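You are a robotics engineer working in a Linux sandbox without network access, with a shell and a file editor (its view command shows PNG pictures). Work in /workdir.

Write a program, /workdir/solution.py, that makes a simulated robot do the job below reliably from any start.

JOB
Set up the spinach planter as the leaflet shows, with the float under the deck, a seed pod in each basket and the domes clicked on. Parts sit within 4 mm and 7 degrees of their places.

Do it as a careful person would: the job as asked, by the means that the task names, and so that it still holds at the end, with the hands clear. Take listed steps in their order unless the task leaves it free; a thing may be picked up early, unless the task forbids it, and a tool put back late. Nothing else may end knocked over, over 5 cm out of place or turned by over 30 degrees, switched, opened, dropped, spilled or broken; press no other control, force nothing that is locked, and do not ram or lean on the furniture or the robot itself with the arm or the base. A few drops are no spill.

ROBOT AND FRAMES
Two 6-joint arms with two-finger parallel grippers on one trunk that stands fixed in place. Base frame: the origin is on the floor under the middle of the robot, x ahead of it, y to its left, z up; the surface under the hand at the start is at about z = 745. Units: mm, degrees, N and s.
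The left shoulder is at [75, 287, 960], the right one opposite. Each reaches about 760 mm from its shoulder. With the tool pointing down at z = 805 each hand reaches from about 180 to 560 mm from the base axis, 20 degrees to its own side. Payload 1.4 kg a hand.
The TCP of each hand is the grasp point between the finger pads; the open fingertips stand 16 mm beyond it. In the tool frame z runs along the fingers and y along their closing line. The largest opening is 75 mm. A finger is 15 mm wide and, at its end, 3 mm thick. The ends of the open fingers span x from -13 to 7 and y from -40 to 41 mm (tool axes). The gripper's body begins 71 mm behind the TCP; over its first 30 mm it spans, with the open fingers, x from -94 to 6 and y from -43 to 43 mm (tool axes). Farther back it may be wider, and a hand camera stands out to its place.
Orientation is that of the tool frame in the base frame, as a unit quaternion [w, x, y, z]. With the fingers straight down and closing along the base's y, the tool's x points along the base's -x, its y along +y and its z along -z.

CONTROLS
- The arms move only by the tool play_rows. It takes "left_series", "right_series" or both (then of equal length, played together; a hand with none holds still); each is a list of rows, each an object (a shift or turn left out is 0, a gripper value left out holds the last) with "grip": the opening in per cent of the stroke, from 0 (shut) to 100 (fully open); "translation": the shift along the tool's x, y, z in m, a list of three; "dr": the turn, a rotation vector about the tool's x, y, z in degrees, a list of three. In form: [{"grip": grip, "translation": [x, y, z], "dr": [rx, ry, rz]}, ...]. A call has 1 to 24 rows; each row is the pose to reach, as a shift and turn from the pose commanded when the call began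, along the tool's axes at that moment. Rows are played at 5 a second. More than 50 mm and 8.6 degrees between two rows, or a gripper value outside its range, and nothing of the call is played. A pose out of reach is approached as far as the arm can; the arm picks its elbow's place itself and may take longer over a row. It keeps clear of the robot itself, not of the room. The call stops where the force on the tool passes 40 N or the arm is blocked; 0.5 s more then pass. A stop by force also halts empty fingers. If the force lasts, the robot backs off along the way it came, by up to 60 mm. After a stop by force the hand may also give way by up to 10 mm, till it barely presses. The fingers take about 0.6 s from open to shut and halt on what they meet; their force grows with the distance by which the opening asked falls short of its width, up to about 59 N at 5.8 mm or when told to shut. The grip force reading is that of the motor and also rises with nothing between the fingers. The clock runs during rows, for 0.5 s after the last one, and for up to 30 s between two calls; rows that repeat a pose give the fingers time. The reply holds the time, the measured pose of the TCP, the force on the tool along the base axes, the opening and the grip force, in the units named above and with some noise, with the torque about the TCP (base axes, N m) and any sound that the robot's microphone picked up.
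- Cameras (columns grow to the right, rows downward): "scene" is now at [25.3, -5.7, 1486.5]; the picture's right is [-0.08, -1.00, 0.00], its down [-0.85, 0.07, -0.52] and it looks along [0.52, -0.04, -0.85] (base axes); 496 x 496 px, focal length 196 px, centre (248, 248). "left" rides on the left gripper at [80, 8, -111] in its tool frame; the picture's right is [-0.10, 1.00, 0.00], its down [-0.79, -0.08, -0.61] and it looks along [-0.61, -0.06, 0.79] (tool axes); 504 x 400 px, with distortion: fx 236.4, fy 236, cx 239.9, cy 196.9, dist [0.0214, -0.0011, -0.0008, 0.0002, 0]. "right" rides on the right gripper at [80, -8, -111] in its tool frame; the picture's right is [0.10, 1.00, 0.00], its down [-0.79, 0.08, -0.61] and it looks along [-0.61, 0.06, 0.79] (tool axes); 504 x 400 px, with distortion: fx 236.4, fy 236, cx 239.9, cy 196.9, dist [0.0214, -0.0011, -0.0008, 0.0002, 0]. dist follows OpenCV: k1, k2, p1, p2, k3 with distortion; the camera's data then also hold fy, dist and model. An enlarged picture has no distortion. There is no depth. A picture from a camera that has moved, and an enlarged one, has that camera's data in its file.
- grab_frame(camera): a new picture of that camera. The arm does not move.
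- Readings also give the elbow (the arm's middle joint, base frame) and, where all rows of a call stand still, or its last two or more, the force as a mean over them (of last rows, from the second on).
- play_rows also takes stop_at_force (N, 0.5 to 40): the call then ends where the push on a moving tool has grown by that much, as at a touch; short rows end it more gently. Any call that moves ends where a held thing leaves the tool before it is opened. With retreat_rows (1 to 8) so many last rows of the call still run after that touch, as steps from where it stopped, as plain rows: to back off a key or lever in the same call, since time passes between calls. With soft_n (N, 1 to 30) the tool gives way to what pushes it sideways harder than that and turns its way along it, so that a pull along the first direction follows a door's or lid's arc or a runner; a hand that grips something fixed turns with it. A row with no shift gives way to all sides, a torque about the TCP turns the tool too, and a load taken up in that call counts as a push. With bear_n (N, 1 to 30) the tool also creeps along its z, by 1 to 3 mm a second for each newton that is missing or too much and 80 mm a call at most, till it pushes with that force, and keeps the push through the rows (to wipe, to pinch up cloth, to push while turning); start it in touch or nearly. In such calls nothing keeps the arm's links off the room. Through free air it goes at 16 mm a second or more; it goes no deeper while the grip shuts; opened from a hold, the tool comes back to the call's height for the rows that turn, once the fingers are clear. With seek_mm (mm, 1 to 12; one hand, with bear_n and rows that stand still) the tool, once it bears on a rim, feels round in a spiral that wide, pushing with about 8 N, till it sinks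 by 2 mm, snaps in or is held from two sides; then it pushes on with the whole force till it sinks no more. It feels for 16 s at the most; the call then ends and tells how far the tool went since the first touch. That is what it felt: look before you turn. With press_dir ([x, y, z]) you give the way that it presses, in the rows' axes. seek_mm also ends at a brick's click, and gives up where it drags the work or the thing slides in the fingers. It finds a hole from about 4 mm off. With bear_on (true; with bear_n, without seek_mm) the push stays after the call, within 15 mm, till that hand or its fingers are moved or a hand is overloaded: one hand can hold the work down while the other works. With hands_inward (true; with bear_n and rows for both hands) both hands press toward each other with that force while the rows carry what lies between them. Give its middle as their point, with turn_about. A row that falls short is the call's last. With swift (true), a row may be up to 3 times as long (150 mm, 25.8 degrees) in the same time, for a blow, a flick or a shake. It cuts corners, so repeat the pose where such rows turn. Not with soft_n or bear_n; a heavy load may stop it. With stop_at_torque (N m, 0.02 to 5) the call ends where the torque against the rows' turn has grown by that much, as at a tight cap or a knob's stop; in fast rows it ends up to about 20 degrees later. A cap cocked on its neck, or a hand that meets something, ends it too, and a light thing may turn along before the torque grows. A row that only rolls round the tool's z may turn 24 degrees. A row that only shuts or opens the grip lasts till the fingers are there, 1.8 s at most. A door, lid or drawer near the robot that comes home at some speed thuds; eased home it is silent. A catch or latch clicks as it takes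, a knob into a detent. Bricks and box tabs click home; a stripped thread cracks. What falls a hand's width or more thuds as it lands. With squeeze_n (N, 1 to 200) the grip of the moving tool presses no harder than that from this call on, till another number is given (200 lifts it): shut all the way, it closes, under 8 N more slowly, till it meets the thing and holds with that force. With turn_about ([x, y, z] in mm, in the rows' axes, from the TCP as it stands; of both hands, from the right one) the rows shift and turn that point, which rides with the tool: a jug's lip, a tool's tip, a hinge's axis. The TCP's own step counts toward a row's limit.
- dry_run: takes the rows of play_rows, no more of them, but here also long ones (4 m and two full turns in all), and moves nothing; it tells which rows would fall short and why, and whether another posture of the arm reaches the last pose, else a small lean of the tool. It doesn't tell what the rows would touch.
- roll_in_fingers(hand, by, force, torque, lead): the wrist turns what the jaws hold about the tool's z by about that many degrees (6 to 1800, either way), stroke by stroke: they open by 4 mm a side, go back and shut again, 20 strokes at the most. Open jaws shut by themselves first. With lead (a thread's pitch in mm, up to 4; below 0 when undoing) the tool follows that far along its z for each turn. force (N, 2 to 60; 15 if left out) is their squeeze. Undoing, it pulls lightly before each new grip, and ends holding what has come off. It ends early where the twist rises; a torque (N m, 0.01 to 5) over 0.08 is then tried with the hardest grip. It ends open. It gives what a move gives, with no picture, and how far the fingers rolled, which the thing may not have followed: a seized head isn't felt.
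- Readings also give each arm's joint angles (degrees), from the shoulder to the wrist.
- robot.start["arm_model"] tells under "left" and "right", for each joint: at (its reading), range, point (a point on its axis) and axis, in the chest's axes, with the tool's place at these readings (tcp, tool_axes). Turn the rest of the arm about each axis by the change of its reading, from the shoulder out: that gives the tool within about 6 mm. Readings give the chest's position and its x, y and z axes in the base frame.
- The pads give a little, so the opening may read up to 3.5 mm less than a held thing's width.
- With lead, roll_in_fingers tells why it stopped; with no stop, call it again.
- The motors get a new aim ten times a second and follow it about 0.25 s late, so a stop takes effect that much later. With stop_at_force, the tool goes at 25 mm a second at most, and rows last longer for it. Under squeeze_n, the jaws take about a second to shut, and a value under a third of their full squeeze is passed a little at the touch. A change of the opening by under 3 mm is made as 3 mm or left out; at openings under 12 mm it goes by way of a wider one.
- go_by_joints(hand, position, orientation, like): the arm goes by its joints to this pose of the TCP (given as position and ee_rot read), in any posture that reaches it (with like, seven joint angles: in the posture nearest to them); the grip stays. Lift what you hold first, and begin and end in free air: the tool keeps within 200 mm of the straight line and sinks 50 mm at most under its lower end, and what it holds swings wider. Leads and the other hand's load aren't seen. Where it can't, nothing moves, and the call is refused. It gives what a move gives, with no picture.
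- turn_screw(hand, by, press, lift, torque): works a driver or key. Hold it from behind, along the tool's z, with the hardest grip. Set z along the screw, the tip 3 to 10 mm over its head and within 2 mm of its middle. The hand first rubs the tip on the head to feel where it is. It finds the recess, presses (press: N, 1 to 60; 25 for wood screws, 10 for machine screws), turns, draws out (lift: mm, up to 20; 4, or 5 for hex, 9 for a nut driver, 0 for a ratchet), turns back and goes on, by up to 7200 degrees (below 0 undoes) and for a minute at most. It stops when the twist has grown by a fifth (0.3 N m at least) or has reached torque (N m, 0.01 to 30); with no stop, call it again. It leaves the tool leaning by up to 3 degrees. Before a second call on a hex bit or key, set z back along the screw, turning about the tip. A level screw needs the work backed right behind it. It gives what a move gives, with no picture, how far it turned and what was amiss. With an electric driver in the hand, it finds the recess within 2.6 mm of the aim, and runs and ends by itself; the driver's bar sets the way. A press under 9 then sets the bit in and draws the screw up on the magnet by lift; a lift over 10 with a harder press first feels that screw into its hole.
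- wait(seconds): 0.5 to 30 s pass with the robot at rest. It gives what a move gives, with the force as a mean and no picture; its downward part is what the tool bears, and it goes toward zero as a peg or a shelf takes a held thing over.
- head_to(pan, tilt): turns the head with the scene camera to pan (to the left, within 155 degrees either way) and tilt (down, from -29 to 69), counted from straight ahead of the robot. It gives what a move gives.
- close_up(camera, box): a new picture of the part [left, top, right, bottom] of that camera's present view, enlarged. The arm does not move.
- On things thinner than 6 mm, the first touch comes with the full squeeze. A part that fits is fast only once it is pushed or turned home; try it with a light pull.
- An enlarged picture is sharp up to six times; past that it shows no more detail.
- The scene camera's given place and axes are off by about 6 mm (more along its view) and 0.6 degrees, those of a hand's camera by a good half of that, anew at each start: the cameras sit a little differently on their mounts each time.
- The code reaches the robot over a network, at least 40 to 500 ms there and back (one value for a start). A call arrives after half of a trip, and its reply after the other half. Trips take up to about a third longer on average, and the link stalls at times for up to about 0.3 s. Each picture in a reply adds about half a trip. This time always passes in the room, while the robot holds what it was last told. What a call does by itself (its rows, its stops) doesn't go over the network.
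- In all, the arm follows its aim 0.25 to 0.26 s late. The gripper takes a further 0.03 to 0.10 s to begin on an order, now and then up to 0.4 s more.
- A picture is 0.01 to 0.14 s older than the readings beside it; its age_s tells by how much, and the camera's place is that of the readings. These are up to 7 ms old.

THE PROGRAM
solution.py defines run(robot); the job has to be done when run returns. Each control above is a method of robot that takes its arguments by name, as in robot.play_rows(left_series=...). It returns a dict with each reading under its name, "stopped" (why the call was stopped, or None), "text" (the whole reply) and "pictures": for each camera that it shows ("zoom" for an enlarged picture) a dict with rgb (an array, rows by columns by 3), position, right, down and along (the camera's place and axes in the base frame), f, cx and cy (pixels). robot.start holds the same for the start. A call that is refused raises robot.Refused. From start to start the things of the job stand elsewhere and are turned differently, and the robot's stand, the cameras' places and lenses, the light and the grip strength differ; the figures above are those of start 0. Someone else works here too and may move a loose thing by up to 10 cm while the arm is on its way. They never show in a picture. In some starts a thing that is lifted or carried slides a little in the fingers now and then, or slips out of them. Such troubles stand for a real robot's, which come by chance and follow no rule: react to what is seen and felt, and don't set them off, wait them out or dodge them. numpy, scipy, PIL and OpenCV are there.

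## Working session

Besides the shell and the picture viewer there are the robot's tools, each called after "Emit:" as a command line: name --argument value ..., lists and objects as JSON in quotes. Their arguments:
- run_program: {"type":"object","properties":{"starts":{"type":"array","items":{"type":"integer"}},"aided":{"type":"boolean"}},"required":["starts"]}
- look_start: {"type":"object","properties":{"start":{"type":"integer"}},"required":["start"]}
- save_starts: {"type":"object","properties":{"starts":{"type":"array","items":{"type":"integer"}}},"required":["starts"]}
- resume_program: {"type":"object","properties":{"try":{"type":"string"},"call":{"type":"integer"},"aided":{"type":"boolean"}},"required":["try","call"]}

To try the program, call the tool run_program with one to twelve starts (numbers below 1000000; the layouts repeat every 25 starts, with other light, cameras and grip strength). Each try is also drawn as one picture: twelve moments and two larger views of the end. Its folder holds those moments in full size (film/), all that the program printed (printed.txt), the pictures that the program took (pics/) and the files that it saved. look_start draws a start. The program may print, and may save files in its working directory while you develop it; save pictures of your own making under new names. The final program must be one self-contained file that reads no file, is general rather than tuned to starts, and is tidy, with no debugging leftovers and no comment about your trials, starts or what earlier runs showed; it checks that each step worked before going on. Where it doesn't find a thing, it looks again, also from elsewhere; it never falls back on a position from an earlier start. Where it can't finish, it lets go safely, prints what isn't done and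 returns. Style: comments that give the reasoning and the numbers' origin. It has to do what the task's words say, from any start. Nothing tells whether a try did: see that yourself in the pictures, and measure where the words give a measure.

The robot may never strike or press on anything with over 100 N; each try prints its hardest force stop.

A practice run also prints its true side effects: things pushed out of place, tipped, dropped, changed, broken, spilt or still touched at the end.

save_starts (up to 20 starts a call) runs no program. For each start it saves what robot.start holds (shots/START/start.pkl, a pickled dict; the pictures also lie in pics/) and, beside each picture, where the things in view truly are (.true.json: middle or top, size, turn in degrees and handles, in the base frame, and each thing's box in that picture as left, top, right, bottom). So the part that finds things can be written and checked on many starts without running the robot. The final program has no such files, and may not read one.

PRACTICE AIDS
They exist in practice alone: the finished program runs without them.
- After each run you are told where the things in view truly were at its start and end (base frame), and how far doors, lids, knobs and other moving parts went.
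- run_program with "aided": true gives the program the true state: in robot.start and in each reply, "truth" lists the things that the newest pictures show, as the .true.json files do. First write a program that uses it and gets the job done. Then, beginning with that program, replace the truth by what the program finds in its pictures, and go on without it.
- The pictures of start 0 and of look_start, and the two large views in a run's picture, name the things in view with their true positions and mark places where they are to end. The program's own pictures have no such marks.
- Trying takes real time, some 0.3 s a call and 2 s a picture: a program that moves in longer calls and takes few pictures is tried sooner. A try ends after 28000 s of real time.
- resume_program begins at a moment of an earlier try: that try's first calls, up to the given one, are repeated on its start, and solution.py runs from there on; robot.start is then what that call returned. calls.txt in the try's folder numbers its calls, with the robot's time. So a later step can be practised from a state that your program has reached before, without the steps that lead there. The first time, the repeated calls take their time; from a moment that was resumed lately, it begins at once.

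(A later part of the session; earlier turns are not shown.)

```bash
cd /workdir; cat runs/004*/printed.txt; ls runs/004*/pics | head -80
```

```text
gbj clk 1.9 real 2.2 [ 150.7  638.8 1001.9] [ 0.49 -0.25 75.05] [0.3, -1.0, -1.6] [-74.9, 28.3, 0.0, 64.0, 87.1, 90.2, 0.1] None []
clock: 1.9
left_position: [150.7, 638.8, 1001.9]
left_ee_rot: [0.002, -0.609, 0.793, 0.004]
left_force: [0.3, -1.0, -1.6]
left_wrist_torque: [0.06, 0.04, 0.03]
left_gripper_width: 75.0
left_gripper_force: 0.1
left_joint angles: [-74.9, 28.3, 0.0, 64.0, 87.1, 90.2, 0.1]
left_elbow: [98.0, 440.0, 1191.8]
right_position: [295.3, -414.2, 1019.2]
right_ee_rot: [0.0, 0.001, 1.0, -0.007]
right_force: [0.1, 1.1, -1.0]
right_wrist_torque: [-0.04, -0.05, 0.0]
right_gripper_width: 75.0
right_gripper_force: 0.0
right_joint angles: [-21.9, 6.7, 0.0, 88.5, 84.4, 90.7, -21.7]
right_elbow: [106.9, -318.9, 1222.1]
chest position: [0.2, 0.1, 959.8]
chest axes: [[1.0, 0.0002, 0.0], [-0.0002, 1.0, 0.0], [0.0, 0.0, 1.0]]
head pan, tilt: [3.9, 63.0]
['stopped', 'text', 'clock', 'left_position', 'left_ee_rot', 'left_force', 'left_wrist_torque', 'left_gripper_width', 'left_gripper_force', 'left_joint angles', 'left_elbow', 'right_position', 'right_ee_rot', 'right_force', 'right_wrist_torque', 'right_gripper_width', 'right_gripper_force', 'right_joint angles', 'right_elbow', 'chest position', 'chest axes', 'head pan, tilt', 'truth', 'pictures']
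gbj clk 3.4 real 1.6 [ 399.5 -201.3 1001.7] [ 0.11 -0.46  0.34] [-4.8, -0.7, -2.8] [14.5, 28.7, 0.0, 63.4, 87.4, 90.1, 14.1] None []
zero clk 4.5 real 1.0 [ 399.9 -199.7 1000.9] [ 0.11 -0.34  0.34] [-2.8, -1.0, -1.9] [14.7, 29.0, 0.0, 63.1, 87.4, 90.0, 14.3] None []
clock: 4.5
left_position: [150.0, 639.0, 1001.5]
left_ee_rot: [0.002, -0.61, 0.793, 0.004]
left_force: [-0.2, -2.8, -1.8]
left_mean force: [-0.43, -3.33, -1.7]
left_wrist_torque: [0.04, 0.03, 0.01]
left_gripper_width: 75.0
left_gripper_force: 0.0
left_joint angles: [-75.0, 28.4, 0.0, 64.0, 87.2, 90.2, 0.1]
left_elbow: [98.0, 439.8, 1192.0]
right_position: [399.9, -199.7, 1000.9]
right_ee_rot: [0.003, -0.003, 1.0, 0.001]
right_force: [-2.8, -1.0, -1.9]
right_mean force: [-2.3, -0.93, -1.32]
right_wrist_torque: [0.0, -0.02, 0.03]
right_gripper_width: 75.0
right_gripper_force: 0.1
right_joint angles: [14.7, 29.0, 0.0, 63.1, 87.4, 90.0, 14.3]
right_elbow: [203.1, -261.9, 1190.9]
right joints allow a turn about the tool's z of: [100.0, -140.0]
chest position: [0.2, 0.1, 959.8]
chest axes: [[1.0, 0.0, 0.0], [0.0, 1.0, 0.0], [0.0, 0.0, 1.0]]
head pan, tilt: [3.9, 63.0]
['stopped', 'text', 'clock', 'left_position', 'left_ee_rot', 'left_force', 'left_mean force', 'left_wrist_torque', 'left_gripper_width', 'left_gripper_force', 'left_joint angles', 'left_elbow', 'right_position', 'right_ee_rot', 'right_force', 'right_mean force', 'right_wrist_torque', 'right_gripper_width', 'right_gripper_force', 'right_joint angles', 'right_elbow', "right joints allow a turn about the tool's z of", 'chest position', 'chest axes', 'head pan, tilt', 'truth', 'pictures']
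y+1 clk 5.7 real 0.9 [ 399.5 -198.8 1001.1] [ 0.11 -0.34  0.34] [-1.8, -0.7, -0.4] [14.8, 29.0, 0.0, 63.1, 87.5, 90.0, 14.4] None []
y+1 clk 6.8 real 1.2 [ 399.3 -198.8 1001.1] [ 0.11 -0.34  0.23] [-3.5, -0.8, -1.1] [14.8, 29.0, 0.0, 63.1, 87.5, 90.0, 14.5] None []
y+1 clk 7.9 real 1.0 [ 399.2 -198.5 1001.1] [ 0.11 -0.34  0.23] [-3.4, -0.6, -1.3] [14.9, 29.0, 0.0, 63.1, 87.5, 90.0, 14.6] None []
y-1 clk 9.2 real 1.1 [ 399.4 -198.4 1001.1] [ 0.11 -0.34  0.23] [0.0, 0.2, 0.5] [14.9, 29.2, 0.0, 62.9, 87.7, 90.0, 14.7] None []
y-1 clk 10.4 real 1.1 [ 399.5 -198.8 1001. ] [ 0.11 -0.23  0.23] [-3.7, -0.6, -2.6] [14.8, 29.2, 0.0, 62.9, 87.7, 90.0, 14.6] None []
y-1 clk 11.5 real 1.0 [ 400.  -199.4 1001.1] [ 0.11 -0.23  0.11] [-1.1, -0.2, -0.6] [14.7, 29.2, 0.0, 62.9, 87.7, 90.0, 14.6] None []
y-1 clk 12.7 real 1.3 [ 400.1 -199.6 1001.1] [ 0.11 -0.23  0.  ] [-1.8, 0.0, -0.7] [14.7, 29.2, 0.0, 62.9, 87.7, 90.0, 14.6] None []
y-1 clk 13.9 real 1.4 [ 400.  -200.2 1001. ] [ 0.11 -0.34  0.  ] [1.6, 0.4, 0.6] [14.6, 29.2, 0.0, 62.9, 87.6, 90.0, 14.6] None []
z+2 clk 15.0 real 1.3 [ 400.1 -200.2 1000.8] [ 0.11 -0.34  0.  ] [1.5, 0.7, 1.1] [14.6, 29.2, 0.0, 63.0, 87.6, 90.0, 14.6] None []
z+2 clk 16.1 real 1.2 [ 399.7 -200.2  998.4] [ 0.   -0.11  0.  ] [1.5, 0.0, 2.4] [14.6, 29.2, 0.0, 63.6, 87.2, 90.0, 14.6] None []
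z+2 clk 17.2 real 1.1 [ 399.6 -200.5  996.4] [0. 0. 0.] [0.8, 0.6, 1.4] [14.5, 29.1, 0.0, 64.1, 86.8, 90.0, 14.6] None []
z+2 clk 18.3 real 1.3 [ 399.2 -200.1  992.6] [-0.11  0.23  0.11] [0.4, 0.1, -1.0] [14.7, 29.1, 0.0, 65.0, 86.1, 90.0, 14.6] None []
z-2 clk 19.5 real 1.1 [ 399.1 -200.4  992.6] [-0.11  0.34  0.  ] [-0.8, -0.6, -1.5] [14.6, 29.1, 0.0, 65.0, 86.2, 90.0, 14.6] None []
z-2 clk 20.6 real 1.0 [ 398.8 -200.6  993.5] [-0.11  0.34  0.  ] [-2.1, -1.1, -2.2] [14.5, 29.2, 0.0, 64.8, 86.5, 90.0, 14.5] None []
z-2 clk 21.7 real 1.1 [ 399.8 -200.6  997. ] [0.   0.11 0.  ] [-3.1, -0.6, -2.0] [14.5, 29.2, 0.0, 63.9, 87.0, 90.0, 14.5] None []
z-2 clk 22.8 real 0.9 [ 399.6 -200.8  998.6] [0. 0. 0.] [1.3, 0.0, -0.3] [14.5, 29.2, 0.0, 63.5, 87.3, 90.0, 14.5] None []
x+2 clk 23.9 real 1.3 [ 399.6 -200.6  998.5] [0.   0.   0.11] [0.4, 0.1, -0.3] [14.6, 29.2, 0.0, 63.5, 87.2, 90.0, 14.5] None []
x+2 clk 25.0 real 0.9 [ 399.1 -200.4  998. ] [0.   0.11 0.11] [2.9, 0.6, 1.5] [14.6, 29.1, 0.0, 63.8, 87.2, 90.0, 14.5] None []
x+2 clk 26.1 real 0.8 [ 394.9 -201.3  996.4] [-0.23  0.69  0.11] [4.6, 1.1, 1.8] [14.6, 28.6, 0.0, 65.1, 87.1, 90.0, 14.5] None []
x+2 clk 27.3 real 0.9 [ 392.5 -201.3  997.2] [-0.23  0.69  0.23] [2.7, 0.1, 0.5] [14.7, 28.0, 0.0, 65.8, 86.9, 90.0, 14.5] None []
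x-2 clk 28.4 real 0.8 [ 392.6 -201.5  997.2] [-0.23  0.69  0.23] [-0.7, -0.2, -0.9] [14.7, 28.0, 0.0, 65.7, 87.0, 90.0, 14.5] None []
x-2 clk 29.5 real 1.0 [ 394.1 -201.1  998.7] [-0.11  0.46  0.23] [-4.3, -1.6, -3.0] [14.6, 28.1, 0.0, 65.2, 87.1, 90.0, 14.5] None []
x-2 clk 30.6 real 1.3 [ 396.  -201.2 1000.3] [ 0.   -0.11  0.11] [-4.7, -1.1, -3.0] [14.6, 28.2, 0.0, 64.7, 87.1, 90.0, 14.5] None []
x-2 clk 31.7 real 1.1 [ 399.1 -200.5 1001.1] [ 0.11 -0.23  0.11] [-4.2, -1.0, -1.6] [14.6, 28.9, 0.0, 63.3, 87.6, 90.0, 14.5] None []
y+100 clk 33.0 real 1.1 [ 398.3 -174.1  999.9] [ 0.23 -0.46  0.23] [-3.1, -1.8, -2.7] [18.2, 30.4, 0.0, 61.3, 87.8, 89.9, 18.1] None []
wait clk 35.0 real 1.4 [ 398.4 -173.9  999.9] [ 0.34 -0.46  0.23] [-3.3, -2.3, -1.8] [18.2, 30.4, 0.0, 61.3, 87.8, 89.9, 18.1] None []
y-100 clk 36.9 real 1.8 [ 400.7 -270.8  995.1] [-0.23  0.23  0.  ] [1.7, 0.3, 0.0] [4.4, 26.4, 0.0, 68.5, 85.3, 90.2, 4.4] None []
wait clk 38.8 real 1.2 [ 400.7 -271.   995.1] [-0.23  0.23  0.  ] [2.9, -0.1, 1.3] [4.4, 26.4, 0.0, 68.6, 85.3, 90.2, 4.4] None []
{'stopped': None, 'text': 'right hand would fall short: row 1, 2, 3, 4, 5 (row 1: joint 4 at its end (1 is at the shoulder); short by 77.0 mm and 0.0 degrees; no clear posture reaches the last pose from here)', 'right hand would fall short': 'row 1, 2, 3, 4, 5 (row 1: joint 4 at its end (1 is at the shoulder); short by 77.0 mm and 0.0 degrees; no clear posture reaches the last pose from here)', 'truth': [{'name': 'water float', 'centre': [424.0, -336.0, 792.0], 'size': [30.0, 30.0, 94.0], 'yaw': 156.0, 'tilt': 0, 'foot_top_z': [745.0, 839.0]}, {'name': 'planter deck', 'centre': [466.0, 70.0, 775.0], 'size': [282.0, 57.0, 16.0], 'yaw': -90.0, 'tilt': 0, 'foot_top_z': [767.0, 783.0]}, {'name': 'net basket', 'centre': [529.0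, 491.0, 763.0], 'size': [44.0, 44.0, 55.0], 'yaw': -179.0, 'tilt': 75, 'foot_top_z': [728.0, 798.0]}, {'name': 'spinach seed pod', 'centre': [284.0, 402.0, 776.0], 'size': [26.0, 26.0, 62.0], 'yaw': -180.0, 'tilt': 0, 'foot_top_z': [745.0, 808.0]}, {'name': 'net basket', 'centre': [358.0, 413.0, 784.0], 'size': [44.0, 44.0, 55.0], 'yaw': -20.0, 'tilt': 0, 'foot_top_z': [757.0, 812.0]}, {'name': 'net basket', 'centre': [410.0, 329.0, 784.0], 'size': [44.0, 44.0, 55.0], 'yaw': -102.0, 'tilt': 0, 'foot_top_z': [757.0, 812.0]}, {'name': 'spinach seed pod', 'centre': [537.0, 317.0, 788.0], 'size': [26.0, 26.0, 62.0], 'yaw': -172.0, 'tilt': 0, 'foot_top_z': [757.0, 819.0]}, {'name': 'net basket', 'centre': [454.0, 477.0, 762.0], 'size': [44.0, 44.0, 55.0], 'yaw': -42.0, 'tilt': 76, 'foot_top_z': [730.0, 795.0]}, {'name': 'lamp post', 'centre': [566.0, -178.0, 857.0], 'size': [14.0, 14.0, 200.0], 'yaw': -90.0, 'tilt': 0, 'foot_top_z': [757.0, 957.0]}, {'name': 'lamp post', 'centre': [566.0, -252.0, 857.0], 'size': [14.0, 14.0, 200.0], 'yaw': -90.0, 'tilt': 0, 'foot_top_z': [757.0, 957.0]}, {'name': 'grow light bar', 'centre': [561.0, 70.0, 776.0], 'size': [360.0, 48.0, 38.0], 'yaw': -90.0, 'tilt': 0, 'foot_top_z': [757.0, 795.0]}, {'name': 'grow dome', 'centre': [574.0, -332.0, 768.0], 'size': [45.0, 45.0, 34.0], 'yaw': 127.0, 'tilt': 17, 'foot_top_z': [742.0, 793.0]}, {'name': 'grow dome', 'centre': [317.0, -331.0, 768.0], 'size': [45.0, 45.0, 34.0], 'yaw': 14.0, 'tilt': 18, 'foot_top_z': [743.0, 793.0]}, {'name': 'grow dome', 'centre': [387.0, -262.0, 774.0], 'size': [45.0, 45.0, 34.0], 'yaw': 177.0, 'tilt': 0, 'foot_top_z': [757.0, 791.0]}, {'name': 'grow dome', 'centre': [494.0, -303.0, 774.0], 'size': [45.0, 45.0, 34.0], 'yaw': -137.0, 'tilt': 0, 'foot_top_z': [757.0, 791.0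]}, {'name': 'planter tank', 'centre': [366.0, 70.0, 792.0], 'size': [354.0, 84.0, 70.0], 'yaw': -90.0, 'tilt': 0, 'foot_top_z': [757.0, 827.0]}], 'pictures': {}}
0.8173754215240479 taken ['stopped', 'text', 'taken', 'truth', 'pictures']
1.1404478549957275 1.69 times; it has an f, cx and cy of its own {'position': array([ 319.7, -278.8, 1105.9]), 'right': array([-0.0965,  0.9953, -0.0026]), 'down': array([0.7895, 0.0782, 0.6087]), 'along': array([ 0.6061,  0.0567, -0.7934]), 'f': 400.4, 'cx': 235.3, 'cy': 318.4, 'age_s': 0.036, 'rgb': (396, 504, 3)}
1.5504825115203857 torque: [0.0, 0.01, -0.03]
right_gripper_width: 75.0
right_gripper_force: 0.0
right_joint angles: [4.4, 26.4, 0.0, 68.6, 85.3, 90.2, 4.4]
right_elbow: [197.0, -289.0, 1196.0]
chest position: [0.2, 0.1, 959.8]
chest axes: [[1.0, 0.0, 0.0], [0.0, 1.0, 0.0], [0.0, 0.0, 1.0]]
head pan, tilt: [0.1, 60.0] ['stopped', 'text', 'clock', 'left_position', 'left_ee_rot', 'left_force', 'left_wrist_torque', 'left_gripper_width', 'left_gripper_force', 'left_joint angles', 'left_elbow', 'right_position', 'right_ee_rot', 'right_force', 'right_wrist_torque', 'right_gripper_width', 'right_gripper_force', 'right_joint angles', 'right_elbow', 'chest position', 'chest axes', 'head pan, tilt', 'truth', 'pictures'] []
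grip clk 43.1 real 1.2 [ 399.9 -271.5  994.2] [-0.11  0.23  0.  ] [3.4, 0.7, 0.8] [4.3, 26.4, 0.0, 68.8, 85.2, 90.0, 4.3] None []
22.7
grip clk 44.4 real 1.3 [ 399.9 -271.4  994.3] [-0.11  0.46  0.  ] [1.0, 1.0, 0.1] [4.3, 26.4, 0.0, 68.7, 85.2, 90.1, 4.3] None []
0.0
0.8786537647247314
['Refused', '__class__', '__delattr__', '__dict__', '__dir__', '__doc__', '__eq__', '__firstlineno__', '__format__', '__ge__', '__getattr__', '__getattribute__', '__getstate__', '__gt__', '__hash__', '__init__', '__init_subclass__', '__le__', '__lt__', '__module__', '__ne__', '__new__', '__reduce__', '__reduce_ex__', '__repr__', '__setattr__', '__sizeof__', '__static_attributes__', '__str__', '__subclasshook__', '__weakref__', '_answer', '_n', 'start']
000_left.json
000_left.png
000_right.json
000_right.png
000_scene.json
000_scene.png
039_right.json
039_right.png
040_zoom.json
040_zoom.png
045_zoom.json
045_zoom.png
```

```bash
cd /workdir; df -h . | tail -1; mkdir -p src dev; cat > dev/kin0.py <<'E'
import numpy as np, pickle
from scipy.spatial.transform import Rotation as Ro
def rot(a,deg): return Ro.from_rotvec(np.array(a,float)*np.radians(deg)).as_matrix()
for s in range(4):
  d=pickle.load(open(f'/workdir/shots/{s}/start.pkl','rb'))
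  for h in ('left','right'):
    m=d['arm_model'][h]
    P=np.array(m['point'],float);A=np.array(m['axis'],float);tcp=np.array(m['tcp']);T=np.array(m['tool_axes']).T
    ref=[0,0,0,90,90,90,0]
    for j in [0,1,3,4,5,6]:
        R=rot(A[j]/np.linalg.norm(A[j]),ref[j]-m['at'][j])
        for k in range(j+1,7): P[k]=P[j]+R@(P[k]-P[j]);A[k]=R@A[k]
        tcp=P[j]+R@(tcp-P[j]);T=R@T
    print(h,np.round(P[[0,1,3,4,5,6]],1).tolist(),np.round(tcp,1))
    if s==0: print(np.round(A,3).tolist(),np.round(T,3).tolist())
E
python3 dev/kin0.py; python3 -c "
import cv2,scipy,numpy;print(cv2.__version__,scipy.__version__,numpy.__version__)
try:
  import matplotlib; print('mpl')
except Exception as e: print(e)"
```

```text
/dev/vda        252G  1.4G   80G   2% /
left [[60.0, 300.0, -40.9], [80.0, 300.0, 0.0], [80.0, 300.0, 264.0], [324.9, 300.0, 324.1], [364.5, 300.0, 250.1], [325.0, 300.0, 214.8]] [281.  300.   83.7]
[[0.0, 0.0, -1.0], [-0.0, 1.0, 0.0], [0.0, 0.0, 0.0], [-0.0, 1.0, 0.0], [-0.0, 1.0, 0.0], [1.0, 0.0, 0.0], [-0.0, -0.0, 1.0]] [[-1.0, -0.0, 0.0], [-0.0, 1.0, 0.0], [-0.0, 0.0, -1.0]]
right [[60.0, -300.0, -40.9], [80.0, -299.9, 0.0], [79.9, -300.0, 264.0], [324.9, -300.0, 324.0], [364.5, -300.0, 250.0], [325.0, -300.0, 214.7]] [ 281.  -300.    83.7]
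[[0.0, 0.0, 1.0], [-0.0, 1.0, 0.0], [0.0, 0.0, 0.0], [-0.0, 1.0, -0.0], [-0.0, 1.0, -0.0], [-1.0, -0.0, -0.0], [0.0, 0.0, -1.0]] [[-1.0, -0.0, 0.0], [-0.0, 1.0, 0.0], [-0.0, 0.0, -1.0]]
left [[60.0, 300.0, -40.9], [80.0, 300.0, -0.0], [80.0, 300.0, 264.0], [324.9, 300.0, 324.0], [364.4, 300.0, 250.0], [325.0, 300.0, 214.7]] [281.  300.1  83.7]
right [[60.0, -300.0, -40.9], [80.0, -299.9, -0.0], [80.0, -300.0, 264.0], [325.0, -300.0, 324.0], [364.6, -300.0, 250.0], [325.0, -300.0, 214.7]] [ 281.  -300.    83.7]
left [[60.0, 300.0, -40.9], [80.0, 300.0, 0.0], [80.0, 299.9, 264.0], [325.0, 299.9, 324.0], [364.5, 300.0, 250.0], [324.9, 300.0, 214.7]] [281.  299.9  83.7]
right [[60.0, -300.0, -40.9], [80.0, -300.0, 0.0], [80.0, -300.0, 264.0], [325.0, -300.0, 324.0], [364.6, -300.0, 250.0], [325.0, -300.0, 214.7]] [ 280.9 -300.    83.7]
left [[60.0, 300.0, -40.9], [80.0, 300.0, 0.0], [80.0, 299.9, 264.0], [325.0, 300.0, 324.0], [364.5, 300.0, 250.0], [325.0, 300.0, 214.7]] [281.  300.1  83.8]
right [[60.0, -300.0, -40.9], [80.0, -300.0, 0.0], [80.0, -299.9, 264.0], [325.0, -300.0, 324.0], [364.5, -300.0, 250.0], [325.0, -300.0, 214.7]] [ 280.9 -300.    83.7]
4.12.0 1.16.1 2.3.5
No module named 'matplotlib'
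```

```bash
cd /workdir; python3 -c "
from PIL import Image
d='runs/004_start1/'
W=Image.new('RGB',(1500,1000))
W.paste(Image.open(d+'pics/039_right.png'),(0,0));W.paste(Image.open(d+'pics/040_zoom.png'),(504,0));W.paste(Image.open(d+'pics/045_zoom.png'),(1008,0))
import glob
f=sorted(glob.glob(d+'film/*'));im=Image.open(f[-1]);print(im.size);W.paste(im,(0,420))
W.save('pics/a.png');print(Image.open(d+'film.png').size)"
```

```text
(640, 400)
(1280, 1000)
```

View /workdir/runs/004_start1/film.png

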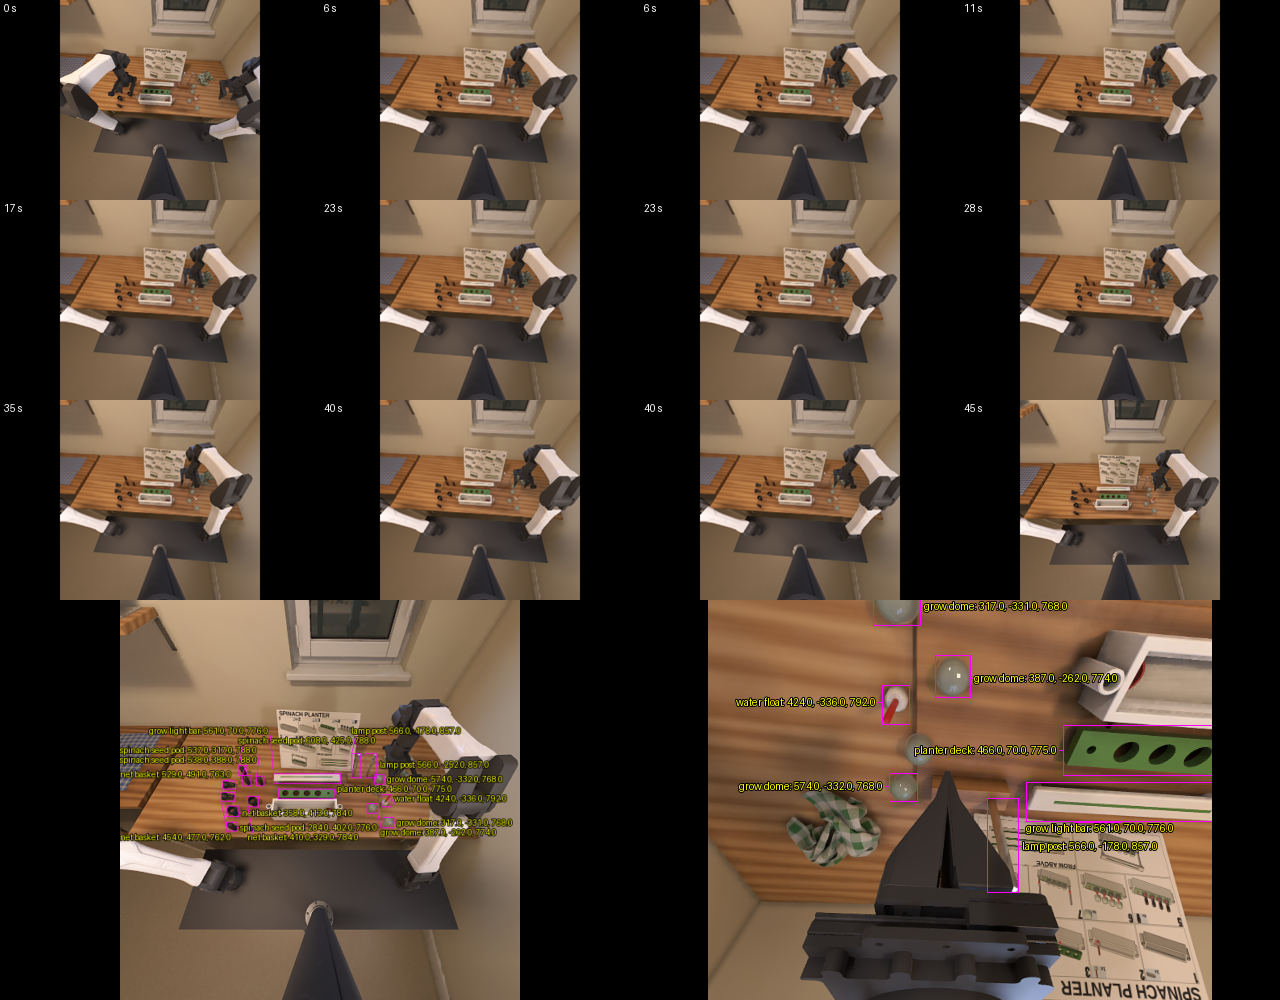

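```bash
cd /workdir; cat > src/10_geometry.py <<'E'
import time

import cv2
import numpy as np
from scipy.spatial.transform import Rotation

# ---------------------------------------------------------------------------
# Rigid geometry. A pose is a 4 x 4 matrix; lengths are mm, angles degrees.
# ---------------------------------------------------------------------------
X, Y, Z = np.eye(3)
HANDS = ("left", "right")
OTHER = {"left": "right", "right": "left"}
SIDE = {"left": 1.0, "right": -1.0}


def vec(*values):
    return np.array(values, float)


def norm(v):
    return float(np.linalg.norm(v))


def unit(v):
    return np.asarray(v, float) / max(norm(v), 1e-12)


def turn(rotvec):
    """Rotation matrix of a rotation vector in degrees."""
    return cv2.Rodrigues(np.radians(np.asarray(rotvec, float)))[0]


def rotvec(R):
    return Rotation.from_matrix(R[:3, :3]).as_rotvec(degrees=True)


def angle(a, b):
    return float(np.degrees(np.arctan2(norm(np.cross(a, b)), np.dot(a, b))))


def swing(a, b):
    """The least rotation that takes direction a to direction b."""
    axis = np.cross(a, b)
    if norm(axis) < 1e-9:
        axis = np.cross(a, X if abs(a[0]) < 0.9 else Y)
    return turn(unit(axis) * angle(a, b))


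def pose(p=(0, 0, 0), R=None):
    T = np.eye(4)
    T[:3, 3] = p
    if R is not None:
        T[:3, :3] = R
    return T


def inv(T):
    return pose(-T[:3, :3].T @ T[:3, 3], T[:3, :3].T)


def apply(T, points):
    return np.asarray(points, float) @ T[:3, :3].T + T[:3, 3]


def shifted(T, d):
    return pose(T[:3, 3] + d, T[:3, :3])


def nudged(T, step):
    """T shifted by step[:3] and turned about its own origin by step[3:], in base axes."""
    return pose(T[:3, 3] + step[:3], turn(step[3:]) @ T[:3, :3])


def gap(A, B):
    """The step that nudges pose A to pose B."""
    return np.r_[B[:3, 3] - A[:3, 3], rotvec(B[:3, :3] @ A[:3, :3].T)]


def heading(v):
    return float(np.degrees(np.arctan2(v[1], v[0])))


def tool_axes(yaw, lean=0.0):
    """Fingers down, then leant about their closing line so that they point towards `yaw`."""
    return turn(Z * yaw) @ turn(Y * -lean) @ np.diag([-1.0, 1.0, -1.0])


# ---------------------------------------------------------------------------
# Arm kinematics, read off robot.start["arm_model"]. Both arms are described
# alike by six angles: base yaw, shoulder, elbow, wrist pitch, wrist yaw, roll.
# ---------------------------------------------------------------------------
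BASE = {hand: vec(60, 300 * SIDE[hand], 960) for hand in HANDS}
SHOULDER_OUT, UPPER_ARM = 20.0, 264.0
FOREARM, FOREARM_BEND = float(np.hypot(245, 60)), float(np.degrees(np.arctan2(60, 245)))
WRIST, HAND_LENGTH, TCP_OFFSET = 74.0, 166.3, 44.0
LOWEST = vec(-140, -80, 16, -88, -88, -118)
HIGHEST = vec(140, 118, 175, 88, 88, 118)


def links(hand, q):
    """The frames after each of the six joints, and last the tool's pose."""
    frames = [pose(BASE[hand], turn(Z * q[0]))]
    for offset, spin in (((SHOULDER_OUT, 0, 0), Y * q[1]), ((0, 0, UPPER_ARM), Y * q[2]),
                         ((-60, 0, 245), Y * q[3]), ((0, 0, WRIST), X * q[4]),
                         ((0, 0, 0), Z * q[5]), ((TCP_OFFSET, 0, HAND_LENGTH), Z * 0)):
        frames.append(frames[-1] @ pose(offset, turn(spin)))
    return frames


def forward(hand, q):
    return links(hand, q)[-1]


def inverse(hand, T):
    """The joint angles (elbow up) for a tool pose, or None where the arm is too short."""
    R = T[:3, :3]
    wrist = T[:3, 3] - TCP_OFFSET * R[:, 0] - HAND_LENGTH * R[:, 2] - BASE[hand]
    yaw = heading(wrist)
    R = turn(Z * -yaw) @ R
    side = -np.degrees(np.arcsin(np.clip(R[1, 2], -1, 1)))
    pitch = np.degrees(np.arctan2(R[0, 2], R[2, 2])) % 360
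    roll = heading(((turn(Y * pitch) @ turn(X * side)).T @ R)[:, 0])
    out = np.hypot(wrist[0], wrist[1]) - SHOULDER_OUT - WRIST * np.sin(np.radians(pitch))
    up = wrist[2] - WRIST * np.cos(np.radians(pitch))
    c = (out ** 2 + up ** 2 - UPPER_ARM ** 2 - FOREARM ** 2) / (2 * UPPER_ARM * FOREARM)
    if abs(c) > 1:
        return None
    bend = np.arccos(c)
    shoulder = np.degrees(np.arctan2(out, up) - np.arctan2(FOREARM * np.sin(bend), UPPER_ARM + FOREARM * c))
    elbow = np.degrees(bend) + FOREARM_BEND
    return vec(yaw, shoulder, elbow, pitch - shoulder - elbow, side, roll)


def slack(q):
    """How many degrees the nearest joint is from the end of its range."""
    return -99.0 if q is None else float(min((q - LOWEST).min(), (HIGHEST - q).min()))


def joints_of(reply, hand):
    a = reply[hand + "_joint angles"]
    s = -SIDE[hand]
    return vec(s * a[0], a[1], a[3], a[4], s * (a[5] - 90), s * a[6])


def tool_of(reply, hand):
    w, x, y, z = reply[hand + "_ee_rot"]
    return pose(reply[hand + "_position"], Rotation.from_quat([x, y, z, w]).as_matrix())
E
cat > dev/t.py <<'E'
exec(open('/workdir/src/10_geometry.py').read())
import pickle
np.set_printoptions(precision=2,suppress=True,linewidth=200)
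for s in range(3):
  d=pickle.load(open(f'/workdir/shots/{s}/start.pkl','rb'))
  for h in HANDS:
    q=joints_of(d,h);T=tool_of(d,h)
    print(h,q,gap(forward(h,q),T),inverse(h,T)-q)
for q in np.random.uniform(LOWEST,HIGHEST,(5,6)):
    print(q,inverse('left',forward('left',q))-q)
E
python3 dev/t.py
```

```text
left [-42.1  13.1  85.4  81.4   0.5 -41.8] [-0.04 -0.15  0.44 -0.02 -0.03 -0.04] [-0.03 -0.   -0.1   0.07 -0.01  0.01]
right [27.5  9.4 89.9 80.6 -0.4 27.2] [-0.08  0.24  0.15  0.06  0.02  0.04] [ 0.02  0.01 -0.04  0.02 -0.06 -0.02]
left [-9.1  3.8 96.2 79.8 -0.4 -9. ] [-0.27  0.05 -0.17 -0.02  0.03  0.1 ] [ 0.03 -0.04  0.09 -0.02  0.02 -0.07]
right [-21.9   6.7  88.5  84.4   0.7 -21.7] [-0.16  0.04 -0.18 -0.    0.11 -0.03] [0.02 0.05 0.   0.05 0.04 0.04]
left [-46.5  22.3  72.9  84.3  -0.4 -46.3] [-0.01  0.17  0.07 -0.03  0.06 -0.03] [ 0.04 -0.    0.    0.03  0.06  0.07]
right [10.1  5.  94.7 79.8 -0.4 10.1] [-0.21  0.32 -0.35 -0.02  0.08 -0.  ] [ 0.07  0.03  0.05 -0.01  0.01  0.08]
[-19.51  28.98  90.01  64.33  51.64  52.77] [-0.  0. -0. -0.  0.  0.]
[-35.25 -55.67 104.15 -21.89  51.77  -9.77] [ 180.     16.41    1.87  288.54 -103.54  180.  ]
[19.81 -6.67 27.64 76.51 83.05 15.45] [ 0.  0. -0.  0. -0.  0.]
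[101.62  16.53  41.49  -2.5   63.08 112.79] [ 0. -0.  0. -0. -0.  0.]
[  4.76   2.28 108.45  62.24  64.    96.98] [ 0.  0. -0.  0. -0.  0.]
```

```bash
cd /workdir; cat > dev/harness.py <<'E'

# ---- development only: log every call for replay ----
import pickle as _pk, traceback as _tb
np.set_printoptions(precision=2, suppress=True, linewidth=200)
def _pack(r):
    r = dict(r)
    r['pictures'] = {c: dict(p, rgb=cv2.imencode('.png', p['rgb'], [cv2.IMWRITE_PNG_COMPRESSION, 1])[1]) for c, p in r.get('pictures', {}).items()}
    return r
class _Logged:
    def __init__(s, robot):
        s._r = robot; s.start = robot.start; s.Refused = robot.Refused
        s._f = open('log.pkl', 'wb'); _pk.dump(('start', {}, _pack(robot.start)), s._f); s.n = 0; s.truth = robot.start.get('truth')
    def __getattr__(s, name):
        f = getattr(s._r, name)
        def call(**k):
            s.n += 1
            try: r = f(**k)
            except s.Refused as e:
                _pk.dump((name, k, {'refused': str(e)}), s._f); s._f.flush(); raise
            _pk.dump((name, k, _pack(r)), s._f); s._f.flush()
            s.truth = r.get('truth', s.truth)
            return r
        return call
_run = run
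def run(robot):
    try: _run(_Logged(robot))
    except Exception: print(_tb.format_exc())
    print(' ' * 1500)
E
cat > dev/logs.py <<'E'
import pickle,cv2,glob,numpy as np
def find(run):
    f=glob.glob(f'/workdir/runs/{run}*/**/log.pkl',recursive=True); assert len(f)>=1,run; return sorted(f)[0]
def load(run,decode=True):
    out=[]
    with open(find(run),'rb') as f:
        while True:
            try: e=pickle.load(f)
            except Exception: break
            if decode:
                for p in e[2].get('pictures',{}).values(): p['rgb']=cv2.imdecode(p['rgb'],1)
            out.append(e)
    return out
def montage(ims,n,out,size=None):
    if size: ims=[cv2.resize(i,(size,int(size*i.shape[0]/i.shape[1])),interpolation=cv2.INTER_AREA if size<i.shape[1] else cv2.INTER_CUBIC) for i in ims]
    h=max(i.shape[0] for i in ims);w=max(i.shape[1] for i in ims)
    W=np.zeros((h*((len(ims)+n-1)//n),w*min(n,len(ims)),3),np.uint8)
    for k,i in enumerate(ims): W[h*(k//n):h*(k//n)+i.shape[0],w*(k%n):w*(k%n)+i.shape[1]]=i
    cv2.imwrite('/workdir/pics/'+out,W[:,:,::-1])
E
cat > dev/exp_collect.py <<'E'
def rows_to(cmd, poses):
    out=[]
    for T in poses:
        D=inv(cmd)@T
        out.append({'translation':(D[:3,3]/1000).tolist(),'dr':rotvec(D).tolist()})
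    return out
def run(robot):
    cmd={h:tool_of(robot.start,h) for h in HANDS}
    def path(h,q1):
        q0=inverse(h,cmd[h])
        for n in range(2,80):
            P=[forward(h,q0+(q1-q0)*(0.5-0.5*np.cos(np.pi*s))) for s in np.arange(n+1)/n]
            g=[gap(a,b) for a,b in zip(P,P[1:])]
            if max(norm(x[:3]) for x in g)<48 and max(norm(x[3:]) for x in g)<8.3: return P[1:]
    def go(h,q1):
        P=path(h,q1)
        for i in range(0,len(P),24):
            r=robot.play_rows(**{h+'_series':rows_to(cmd[h],P[i:i+24])}); cmd[h]=P[i:i+24][-1]
            if r['stopped']: print('STOP',r['stopped'])
        return r
    park={h:vec(75*SIDE[h],10,80,70,0,0) for h in HANDS}
    for h in HANDS: go(h,park[h])
    robot.head_to(pan=0,tilt=58)
    r=robot.grab_frame(camera='scene'); sc=r['pictures']['scene']
    tank=[t for t in r['truth'] if t['name']=='planter tank'][0]['centre']
    def px(P):
        d=np.array(P)-sc['position']; return vec(d@sc['right'],d@sc['down'])/(d@sc['along'])*sc['f']+vec(sc['cx'],sc['cy'])
    def zoom(P,half):
        u,v=px(P); robot.close_up(camera='scene',box=[int(u-half),int(v-half),int(u+half),int(v+half)])
    zoom(vec(tank[0]+90,tank[1],790),55)
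    zoom(vec(tank[0]+40,tank[1]+90,790),35)
    zoom(vec(tank[0]+40,tank[1]-90,790),35)
    zoom(vec(tank[0]+80,tank[1]+330,790),62)
    zoom(vec(tank[0]+80,tank[1]-370,790),62)
    rng=np.random.default_rng(int(abs(robot.start['left_position'][1])*10))
    body=np.array([(x,y,z) for x in(-94,6) for y in(-60,60) for z in(-71,-110)]+[(0,40,16),(0,-40,16),(100,0,-100),(70,0,-90),(100,0,-130)])
    def safe(T):
        P=apply(T,body)
        return P[:,2].min()>850 and all(p[2]>985 or p[0]<tank[0]+160 for p in P) and P[:,0].max()<tank[0]+230
    for h in HANDS:
        k=0
        for attempt in range(20000):
            if k>=22: break
            T=pose(vec(tank[0]+rng.uniform(-80,120),tank[1]+rng.uniform(-150,150),rng.uniform(880,1020)),turn(vec(*rng.uniform(-35,35,2),0))@tool_axes(rng.uniform(-150,150)))
            q=inverse(h,T)
            if slack(q)<3 or not safe(T): continue
            C=T@pose((80,0,-111),turn(Y*-37.7))
            c=apply(inv(C),vec(tank[0]+40,tank[1],800))
            if abs(c[1]/c[2])>0.5 or not 0.15<c[0]/c[2]<0.55: continue
            if not all(safe(P) for P in path(h,q)) and k>0: continue
            if k==0 and min(apply(P,body)[:,2].min() for P in path(h,q))<975: continue
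            go(h,q); robot.wait(seconds=0.5); robot.grab_frame(camera=h); k+=1
            if k%6==0: zoom(apply(T,(-20,0,-50)),45)
        go(h,inverse(h,pose(vec(330,SIDE[h]*150,1060),tool_axes(-SIDE[h]*30,25))))
        go(h,park[h])
E
cat > build.sh <<'E'
#!/bin/bash
# build.sh exp.py  -> dev build with an experiment's run(); build.sh dev -> full program with log; build.sh final
cd /workdir
case $1 in
 final) cat src/*.py > solution.py;;
 dev) cat src/*.py dev/harness.py > solution.py;;
 *) cat src/*.py "$@" dev/harness.py > solution.py;;
esac
python3 -m py_compile solution.py && wc -l solution.py; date
E
chmod +x build.sh; ./build.sh dev/exp_collect.py
```

```text
230 solution.py
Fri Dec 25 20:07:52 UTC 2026
```

Emit:
run_program --starts '[1,5]' --aided true

```text
start 1: the program ran to its end; ended at 10 s after 4 calls; force stops 0; side effects: none; picture: runs/005_start1/film.png
truly, at the start (base frame, mm): water float middle [424.0, -336.0, 792.0], turned 156.0 degrees; planter deck middle [466.0, 70.0, 775.0], turned -90.0 degrees; net basket middle [529.0, 491.0, 763.0], turned -179.0 degrees; spinach seed pod middle [284.0, 402.0, 776.0], turned -180.0 degrees; net basket middle [358.0, 413.0, 784.0], turned -20.0 degrees; net basket middle [410.0, 329.0, 784.0], turned -102.0 degrees; spinach seed pod middle [537.0, 317.0, 788.0], turned -172.0 degrees; net basket middle [454.0, 477.0, 762.0], turned -42.0 degrees; lamp post middle [566.0, -178.0, 857.0], turned -90.0 degrees; lamp post middle [566.0, -252.0, 857.0], turned -90.0 degrees; grow light bar middle [561.0, 70.0, 776.0], turned -90.0 degrees; grow dome middle [574.0, -332.0, 768.0], turned 127.0 degrees; grow dome middle [317.0, -331.0, 768.0], turned 14.0 degrees; grow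 dome middle [387.0, -262.0, 774.0], turned 177.0 degrees; grow dome middle [494.0, -303.0, 774.0], turned -137.0 degrees; planter tank middle [366.0, 70.0, 792.0], turned -90.0 degrees
truly, at the end (base frame, mm): water float middle [424.0, -336.0, 792.0], turned 156.0 degrees; planter deck middle [466.0, 70.0, 775.0], turned -90.0 degrees; net basket middle [529.0, 491.0, 763.0], turned -179.0 degrees; spinach seed pod middle [284.0, 402.0, 776.0], turned -180.0 degrees; net basket middle [358.0, 413.0, 784.0], turned -20.0 degrees; spinach seed pod middle [538.0, 388.0, 788.0], turned -124.0 degrees; net basket middle [410.0, 329.0, 784.0], turned -102.0 degrees; spinach seed pod middle [537.0, 317.0, 788.0], turned -172.0 degrees; net basket middle [454.0, 477.0, 762.0], turned -42.0 degrees; spinach seed pod middle [608.0, 425.0, 788.0], turned 85.0 degrees; lamp post middle [566.0, -178.0, 857.0], turned -90.0 degrees; lamp post middle [566.0, -252.0, 857.0], turned -90.0 degrees; grow light bar middle [561.0, 70.0, 776.0], turned -90.0 degrees; grow dome middle [574.0, -332.0, 768.0], turned 127.0 degrees; grow dome middle [317.0, -331.0, 768.0], turned 14.0 degrees; grow dome middle [387.0, -262.0, 774.0], turned 177.0 degrees
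Traceback (most recent call last):
  File "solution.py", line 228, in run
    try: _run(_Logged(robot))
         ~~~~^^^^^^^^^^^^^^^^
  File "solution.py", line 172, in run
    tank=[t for t in r['truth'] if t['name']=='planter tank'][0]['centre']
         ~~~~~~~~~~~~~~~~~~~~~~~~~~~~~~~~~~~~~~~~~~~~~~~~~~~~^^^
IndexError: list index out of range

start 5: the program ran to its end; ended at 9 s after 4 calls; force stops 0; side effects: none; picture: runs/005_start5/film.png
truly, at the start (base frame, mm): water float middle [624.0, -485.0, 792.0], turned -116.0 degrees; planter deck middle [516.0, -80.0, 775.0], turned -90.0 degrees; net basket middle [329.0, 145.0, 772.0], turned -122.0 degrees; spinach seed pod middle [649.0, 224.0, 788.0], turned 169.0 degrees; net basket middle [353.0, 319.0, 772.0], turned 137.0 degrees; spinach seed pod middle [474.0, 335.0, 757.0], turned -171.0 degrees; net basket middle [565.0, 376.0, 773.0], turned 4.0 degrees; spinach seed pod middle [456.0, 148.0, 788.0], turned 92.0 degrees; net basket middle [477.0, 204.0, 784.0], turned -53.0 degrees; spinach seed pod middle [370.0, 256.0, 788.0], turned -88.0 degrees; lamp post middle [616.0, -328.0, 857.0], turned -90.0 degrees; lamp post middle [616.0, -402.0, 857.0], turned -90.0 degrees; grow light bar middle [611.0, -80.0, 776.0], turned -90.0 degrees; grow dome middle [387.0, -485.0, 768.0], turned -176.0 degrees; grow dome middle [561.0, -497.0, 762.0], turned 27.0 degrees; grow dome middle [425.0, -361.0, 774.0], turned 156.0 degrees
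truly, at the end (base frame, mm): water float middle [624.0, -485.0, 792.0], turned -116.0 degrees; planter deck middle [516.0, -80.0, 775.0], turned -90.0 degrees; net basket middle [329.0, 145.0, 772.0], turned -122.0 degrees; spinach seed pod middle [649.0, 224.0, 788.0], turned 169.0 degrees; net basket middle [353.0, 319.0, 772.0], turned 137.0 degrees; spinach seed pod middle [474.0, 335.0, 757.0], turned -171.0 degrees; net basket middle [565.0, 376.0, 773.0], turned 4.0 degrees; spinach seed pod middle [456.0, 148.0, 788.0], turned 92.0 degrees; net basket middle [477.0, 204.0, 784.0], turned -53.0 degrees; spinach seed pod middle [370.0, 256.0, 788.0], turned -88.0 degrees; lamp post middle [616.0, -328.0, 857.0], turned -90.0 degrees; lamp post middle [616.0, -402.0, 857.0], turned -90.0 degrees; grow light bar middle [611.0, -80.0, 776.0], turned -90.0 degrees; grow dome middle [387.0, -485.0, 768.0], turned -176.0 degrees; grow dome middle [561.0, -497.0, 762.0], turned 27.0 degrees; grow dome middle [425.0, -361.0, 774.0], turned 156.0 degrees
Traceback (most recent call last):
  File "solution.py", line 228, in run
    try: _run(_Logged(robot))
         ~~~~^^^^^^^^^^^^^^^^
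  File "solution.py", line 172, in run
    tank=[t for t in r['truth'] if t['name']=='planter tank'][0]['centre']
         ~~~~~~~~~~~~~~~~~~~~~~~~~~~~~~~~~~~~~~~~~~~~~~~~~~~~^^^
IndexError: list index out of range
```

```bash
cd /workdir; ls runs; cat runs/00[56]*/printed.txt | head -20; ls -la runs/005*
```

```text
002_start1
003_start1
004_start1
005_start1
005_start5
Traceback (most recent call last):
  File "solution.py", line 228, in run
    try: _run(_Logged(robot))
         ~~~~^^^^^^^^^^^^^^^^
  File "solution.py", line 172, in run
    tank=[t for t in r['truth'] if t['name']=='planter tank'][0]['centre']
         ~~~~~~~~~~~~~~~~~~~~~~~~~~~~~~~~~~~~~~~~~~~~~~~~~~~~^^^
IndexError: list index out of range

                                                                                                                                                                                                                                                                                                                                                                                                                                                                                                                                                                                                                                                                                                                                                                                                                                                                                                                                                                                                                                                                                                                                                                                                                                                                                                                                                                                                                                                                                                                                                            
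Traceback (most recent call last):
  File "solution.py", line 228, in run
    try: _run(_Logged(robot))
         ~~~~^^^^^^^^^^^^^^^^
  File "solution.py", line 172, in run
    tank=[t for t in r['truth'] if t['name']=='planter tank'][0]['centre']
         ~~~~~~~~~~~~~~~~~~~~~~~~~~~~~~~~~~~~~~~~~~~~~~~~~~~~^^^
IndexError: list index out of range

                                                                                                                                                                                                                                                                                                                                                                                                                                                                                                                                                                                                                                                                                                                                                                                                                                                                                                                                                                                                                                                                                                                                                                                                                                                                                                                                                                                                                                                                                                                                                            
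runs/005_start1:
total 1960
drwxr-xr-x 4 agent agent    4096 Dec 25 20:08 .
drwxr-xr-x 7 agent agent    4096 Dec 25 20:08 ..
-rw-r--r-- 1 agent agent      72 Jan  1  1970 calls.txt
drwxr-xr-x 2 agent agent    4096 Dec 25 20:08 film
-rw-r--r-- 1 agent agent  657724 Jan  1  1970 film.png
-rw-r--r-- 1 agent agent 1307790 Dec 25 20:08 log.pkl
drwxr-xr-x 2 agent agent    4096 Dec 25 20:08 pics
-rw-r--r-- 1 agent agent    1851 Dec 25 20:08 printed.txt
-rw-r--r-- 1 agent agent    8720 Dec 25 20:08 solution.py

runs/005_start5:
total 1976
drwxr-xr-x 4 agent agent    4096 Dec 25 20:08 .
drwxr-xr-x 7 agent agent    4096 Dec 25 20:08 ..
-rw-r--r-- 1 agent agent      71 Jan  1  1970 calls.txt
drwxr-xr-x 2 agent agent    4096 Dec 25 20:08 film
-rw-r--r-- 1 agent agent  728604 Jan  1  1970 film.png
-rw-r--r-- 1 agent agent 1255501 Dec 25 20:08 log.pkl
drwxr-xr-x 2 agent agent    4096 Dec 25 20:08 pics
-rw-r--r-- 1 agent agent    1851 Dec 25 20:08 printed.txt
-rw-r--r-- 1 agent agent    8720 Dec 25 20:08 solution.py
```

```bash
cd /workdir; sed -i "/print(' ' \* 1500)/d" dev/harness.py; sed -i "s/tank=\[t for t in r\['truth'\] if t\['name'\]=='planter tank'\]\[0\]\['centre'\]/tank=np.array([t for t in r['truth'] if t['name']=='planter deck'][0]['centre'])-vec(100,0,0)/" dev/exp_collect.py; ./build.sh dev/exp_collect.py
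```

```text
229 solution.py
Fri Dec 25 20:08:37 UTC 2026
```

Emit:
run_program --starts '[1,5]' --aided true

```text
start 1: the program ran to its end; ended at 348 s after 162 calls; force stops 0; side effects: none; picture: runs/006_start1/film.png
truly, at the start (base frame, mm): water float middle [424.0, -336.0, 792.0], turned 156.0 degrees; planter deck middle [466.0, 70.0, 775.0], turned -90.0 degrees; net basket middle [529.0, 491.0, 763.0], turned -179.0 degrees; spinach seed pod middle [284.0, 402.0, 776.0], turned -180.0 degrees; net basket middle [358.0, 413.0, 784.0], turned -20.0 degrees; net basket middle [410.0, 329.0, 784.0], turned -102.0 degrees; spinach seed pod middle [537.0, 317.0, 788.0], turned -172.0 degrees; net basket middle [454.0, 477.0, 762.0], turned -42.0 degrees; lamp post middle [566.0, -178.0, 857.0], turned -90.0 degrees; lamp post middle [566.0, -252.0, 857.0], turned -90.0 degrees; grow light bar middle [561.0, 70.0, 776.0], turned -90.0 degrees; grow dome middle [574.0, -332.0, 768.0], turned 127.0 degrees; grow dome middle [317.0, -331.0, 768.0], turned 14.0 degrees; grow dome middle [387.0, -262.0, 774.0], turned 177.0 degrees; grow dome middle [494.0, -303.0, 774.0], turned -137.0 degrees; planter tank middle [366.0, 70.0, 792.0], turned -90.0 degrees
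truly, at the end (base frame, mm): water float middle [424.0, -336.0, 792.0], turned 156.0 degrees; planter deck middle [466.0, 70.0, 775.0], turned -90.0 degrees; net basket middle [529.0, 491.0, 763.0], turned -179.0 degrees; spinach seed pod middle [284.0, 402.0, 776.0], turned -180.0 degrees; net basket middle [358.0, 413.0, 784.0], turned -20.0 degrees; spinach seed pod middle [538.0, 388.0, 788.0], turned -124.0 degrees; net basket middle [410.0, 329.0, 784.0], turned -102.0 degrees; spinach seed pod middle [537.0, 317.0, 788.0], turned -172.0 degrees; net basket middle [454.0, 477.0, 762.0], turned -42.0 degrees; spinach seed pod middle [608.0, 425.0, 788.0], turned 85.0 degrees; lamp post middle [566.0, -178.0, 857.0], turned -90.0 degrees; lamp post middle [566.0, -252.0, 857.0], turned -90.0 degrees; grow light bar middle [561.0, 70.0, 776.0], turned -90.0 degrees; grow dome middle [574.0, -332.0, 768.0], turned 127.0 degrees; grow dome middle [317.0, -331.0, 768.0], turned 14.0 degrees; grow dome middle [387.0, -262.0, 774.0], turned 177.0 degrees

start 5: the program ran to its end; ended at 284 s after 164 calls; force stops 0; side effects: none; picture: runs/006_start5/film.png
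truly, at the start (base frame, mm): water float middle [624.0, -485.0, 792.0], turned -116.0 degrees; planter deck middle [516.0, -80.0, 775.0], turned -90.0 degrees; net basket middle [329.0, 145.0, 772.0], turned -122.0 degrees; spinach seed pod middle [649.0, 224.0, 788.0], turned 169.0 degrees; net basket middle [353.0, 319.0, 772.0], turned 137.0 degrees; spinach seed pod middle [474.0, 335.0, 757.0], turned -171.0 degrees; net basket middle [565.0, 376.0, 773.0], turned 4.0 degrees; spinach seed pod middle [456.0, 148.0, 788.0], turned 92.0 degrees; net basket middle [477.0, 204.0, 784.0], turned -53.0 degrees; spinach seed pod middle [370.0, 256.0, 788.0], turned -88.0 degrees; lamp post middle [616.0, -328.0, 857.0], turned -90.0 degrees; lamp post middle [616.0, -402.0, 857.0], turned -90.0 degrees; grow light bar middle [611.0, -80.0, 776.0], turned -90.0 degrees; grow dome middle [387.0, -485.0, 768.0], turned -176.0 degrees; grow dome middle [561.0, -497.0, 762.0], turned 27.0 degrees; grow dome middle [425.0, -361.0, 774.0], turned 156.0 degrees
truly, at the end (base frame, mm): water float middle [624.0, -485.0, 792.0], turned -116.0 degrees; planter deck middle [516.0, -80.0, 775.0], turned -90.0 degrees; net basket middle [329.0, 145.0, 772.0], turned -122.0 degrees; spinach seed pod middle [649.0, 224.0, 788.0], turned 169.0 degrees; net basket middle [353.0, 319.0, 772.0], turned 137.0 degrees; spinach seed pod middle [474.0, 335.0, 757.0], turned -171.0 degrees; net basket middle [565.0, 376.0, 773.0], turned 4.0 degrees; spinach seed pod middle [456.0, 148.0, 788.0], turned 92.0 degrees; net basket middle [477.0, 204.0, 784.0], turned -53.0 degrees; spinach seed pod middle [370.0, 256.0, 788.0], turned -88.0 degrees; lamp post middle [616.0, -328.0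, 857.0], turned -90.0 degrees; lamp post middle [616.0, -402.0, 857.0], turned -90.0 degrees; grow light bar middle [611.0, -80.0, 776.0], turned -90.0 degrees; grow dome middle [387.0, -485.0, 768.0], turned -176.0 degrees; grow dome middle [561.0, -497.0, 762.0], turned 27.0 degrees; grow dome middle [425.0, -361.0, 774.0], turned 156.0 degrees
```

```bash
cd /workdir; ls -la --time-style=full-iso runs/006*/log.pkl; cat runs/006*/printed.txt | head -20
```

```text
-rw-r--r-- 1 agent agent 18586906 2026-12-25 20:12:06.730505583 +0000 runs/006_start1/log.pkl
-rw-r--r-- 1 agent agent 18298907 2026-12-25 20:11:38.052596261 +0000 runs/006_start5/log.pkl
```

```bash
cd /workdir; cat > dev/t.py <<'E'
import sys; sys.path.insert(0,'/workdir/dev')
from logs import *
L=load('006_start5')
z=[e[2]['pictures']['zoom']['rgb'] for e in L if e[0]=='close_up']
montage(z[:9],3,'a.png')
h=[list(e[2]['pictures'].values())[0]['rgb'] for e in L if e[0]=='grab_frame'][1:]
montage(h[0:44:4][:9],3,'b.png')
E
python3 dev/t.py
```

```text
(no output)
```

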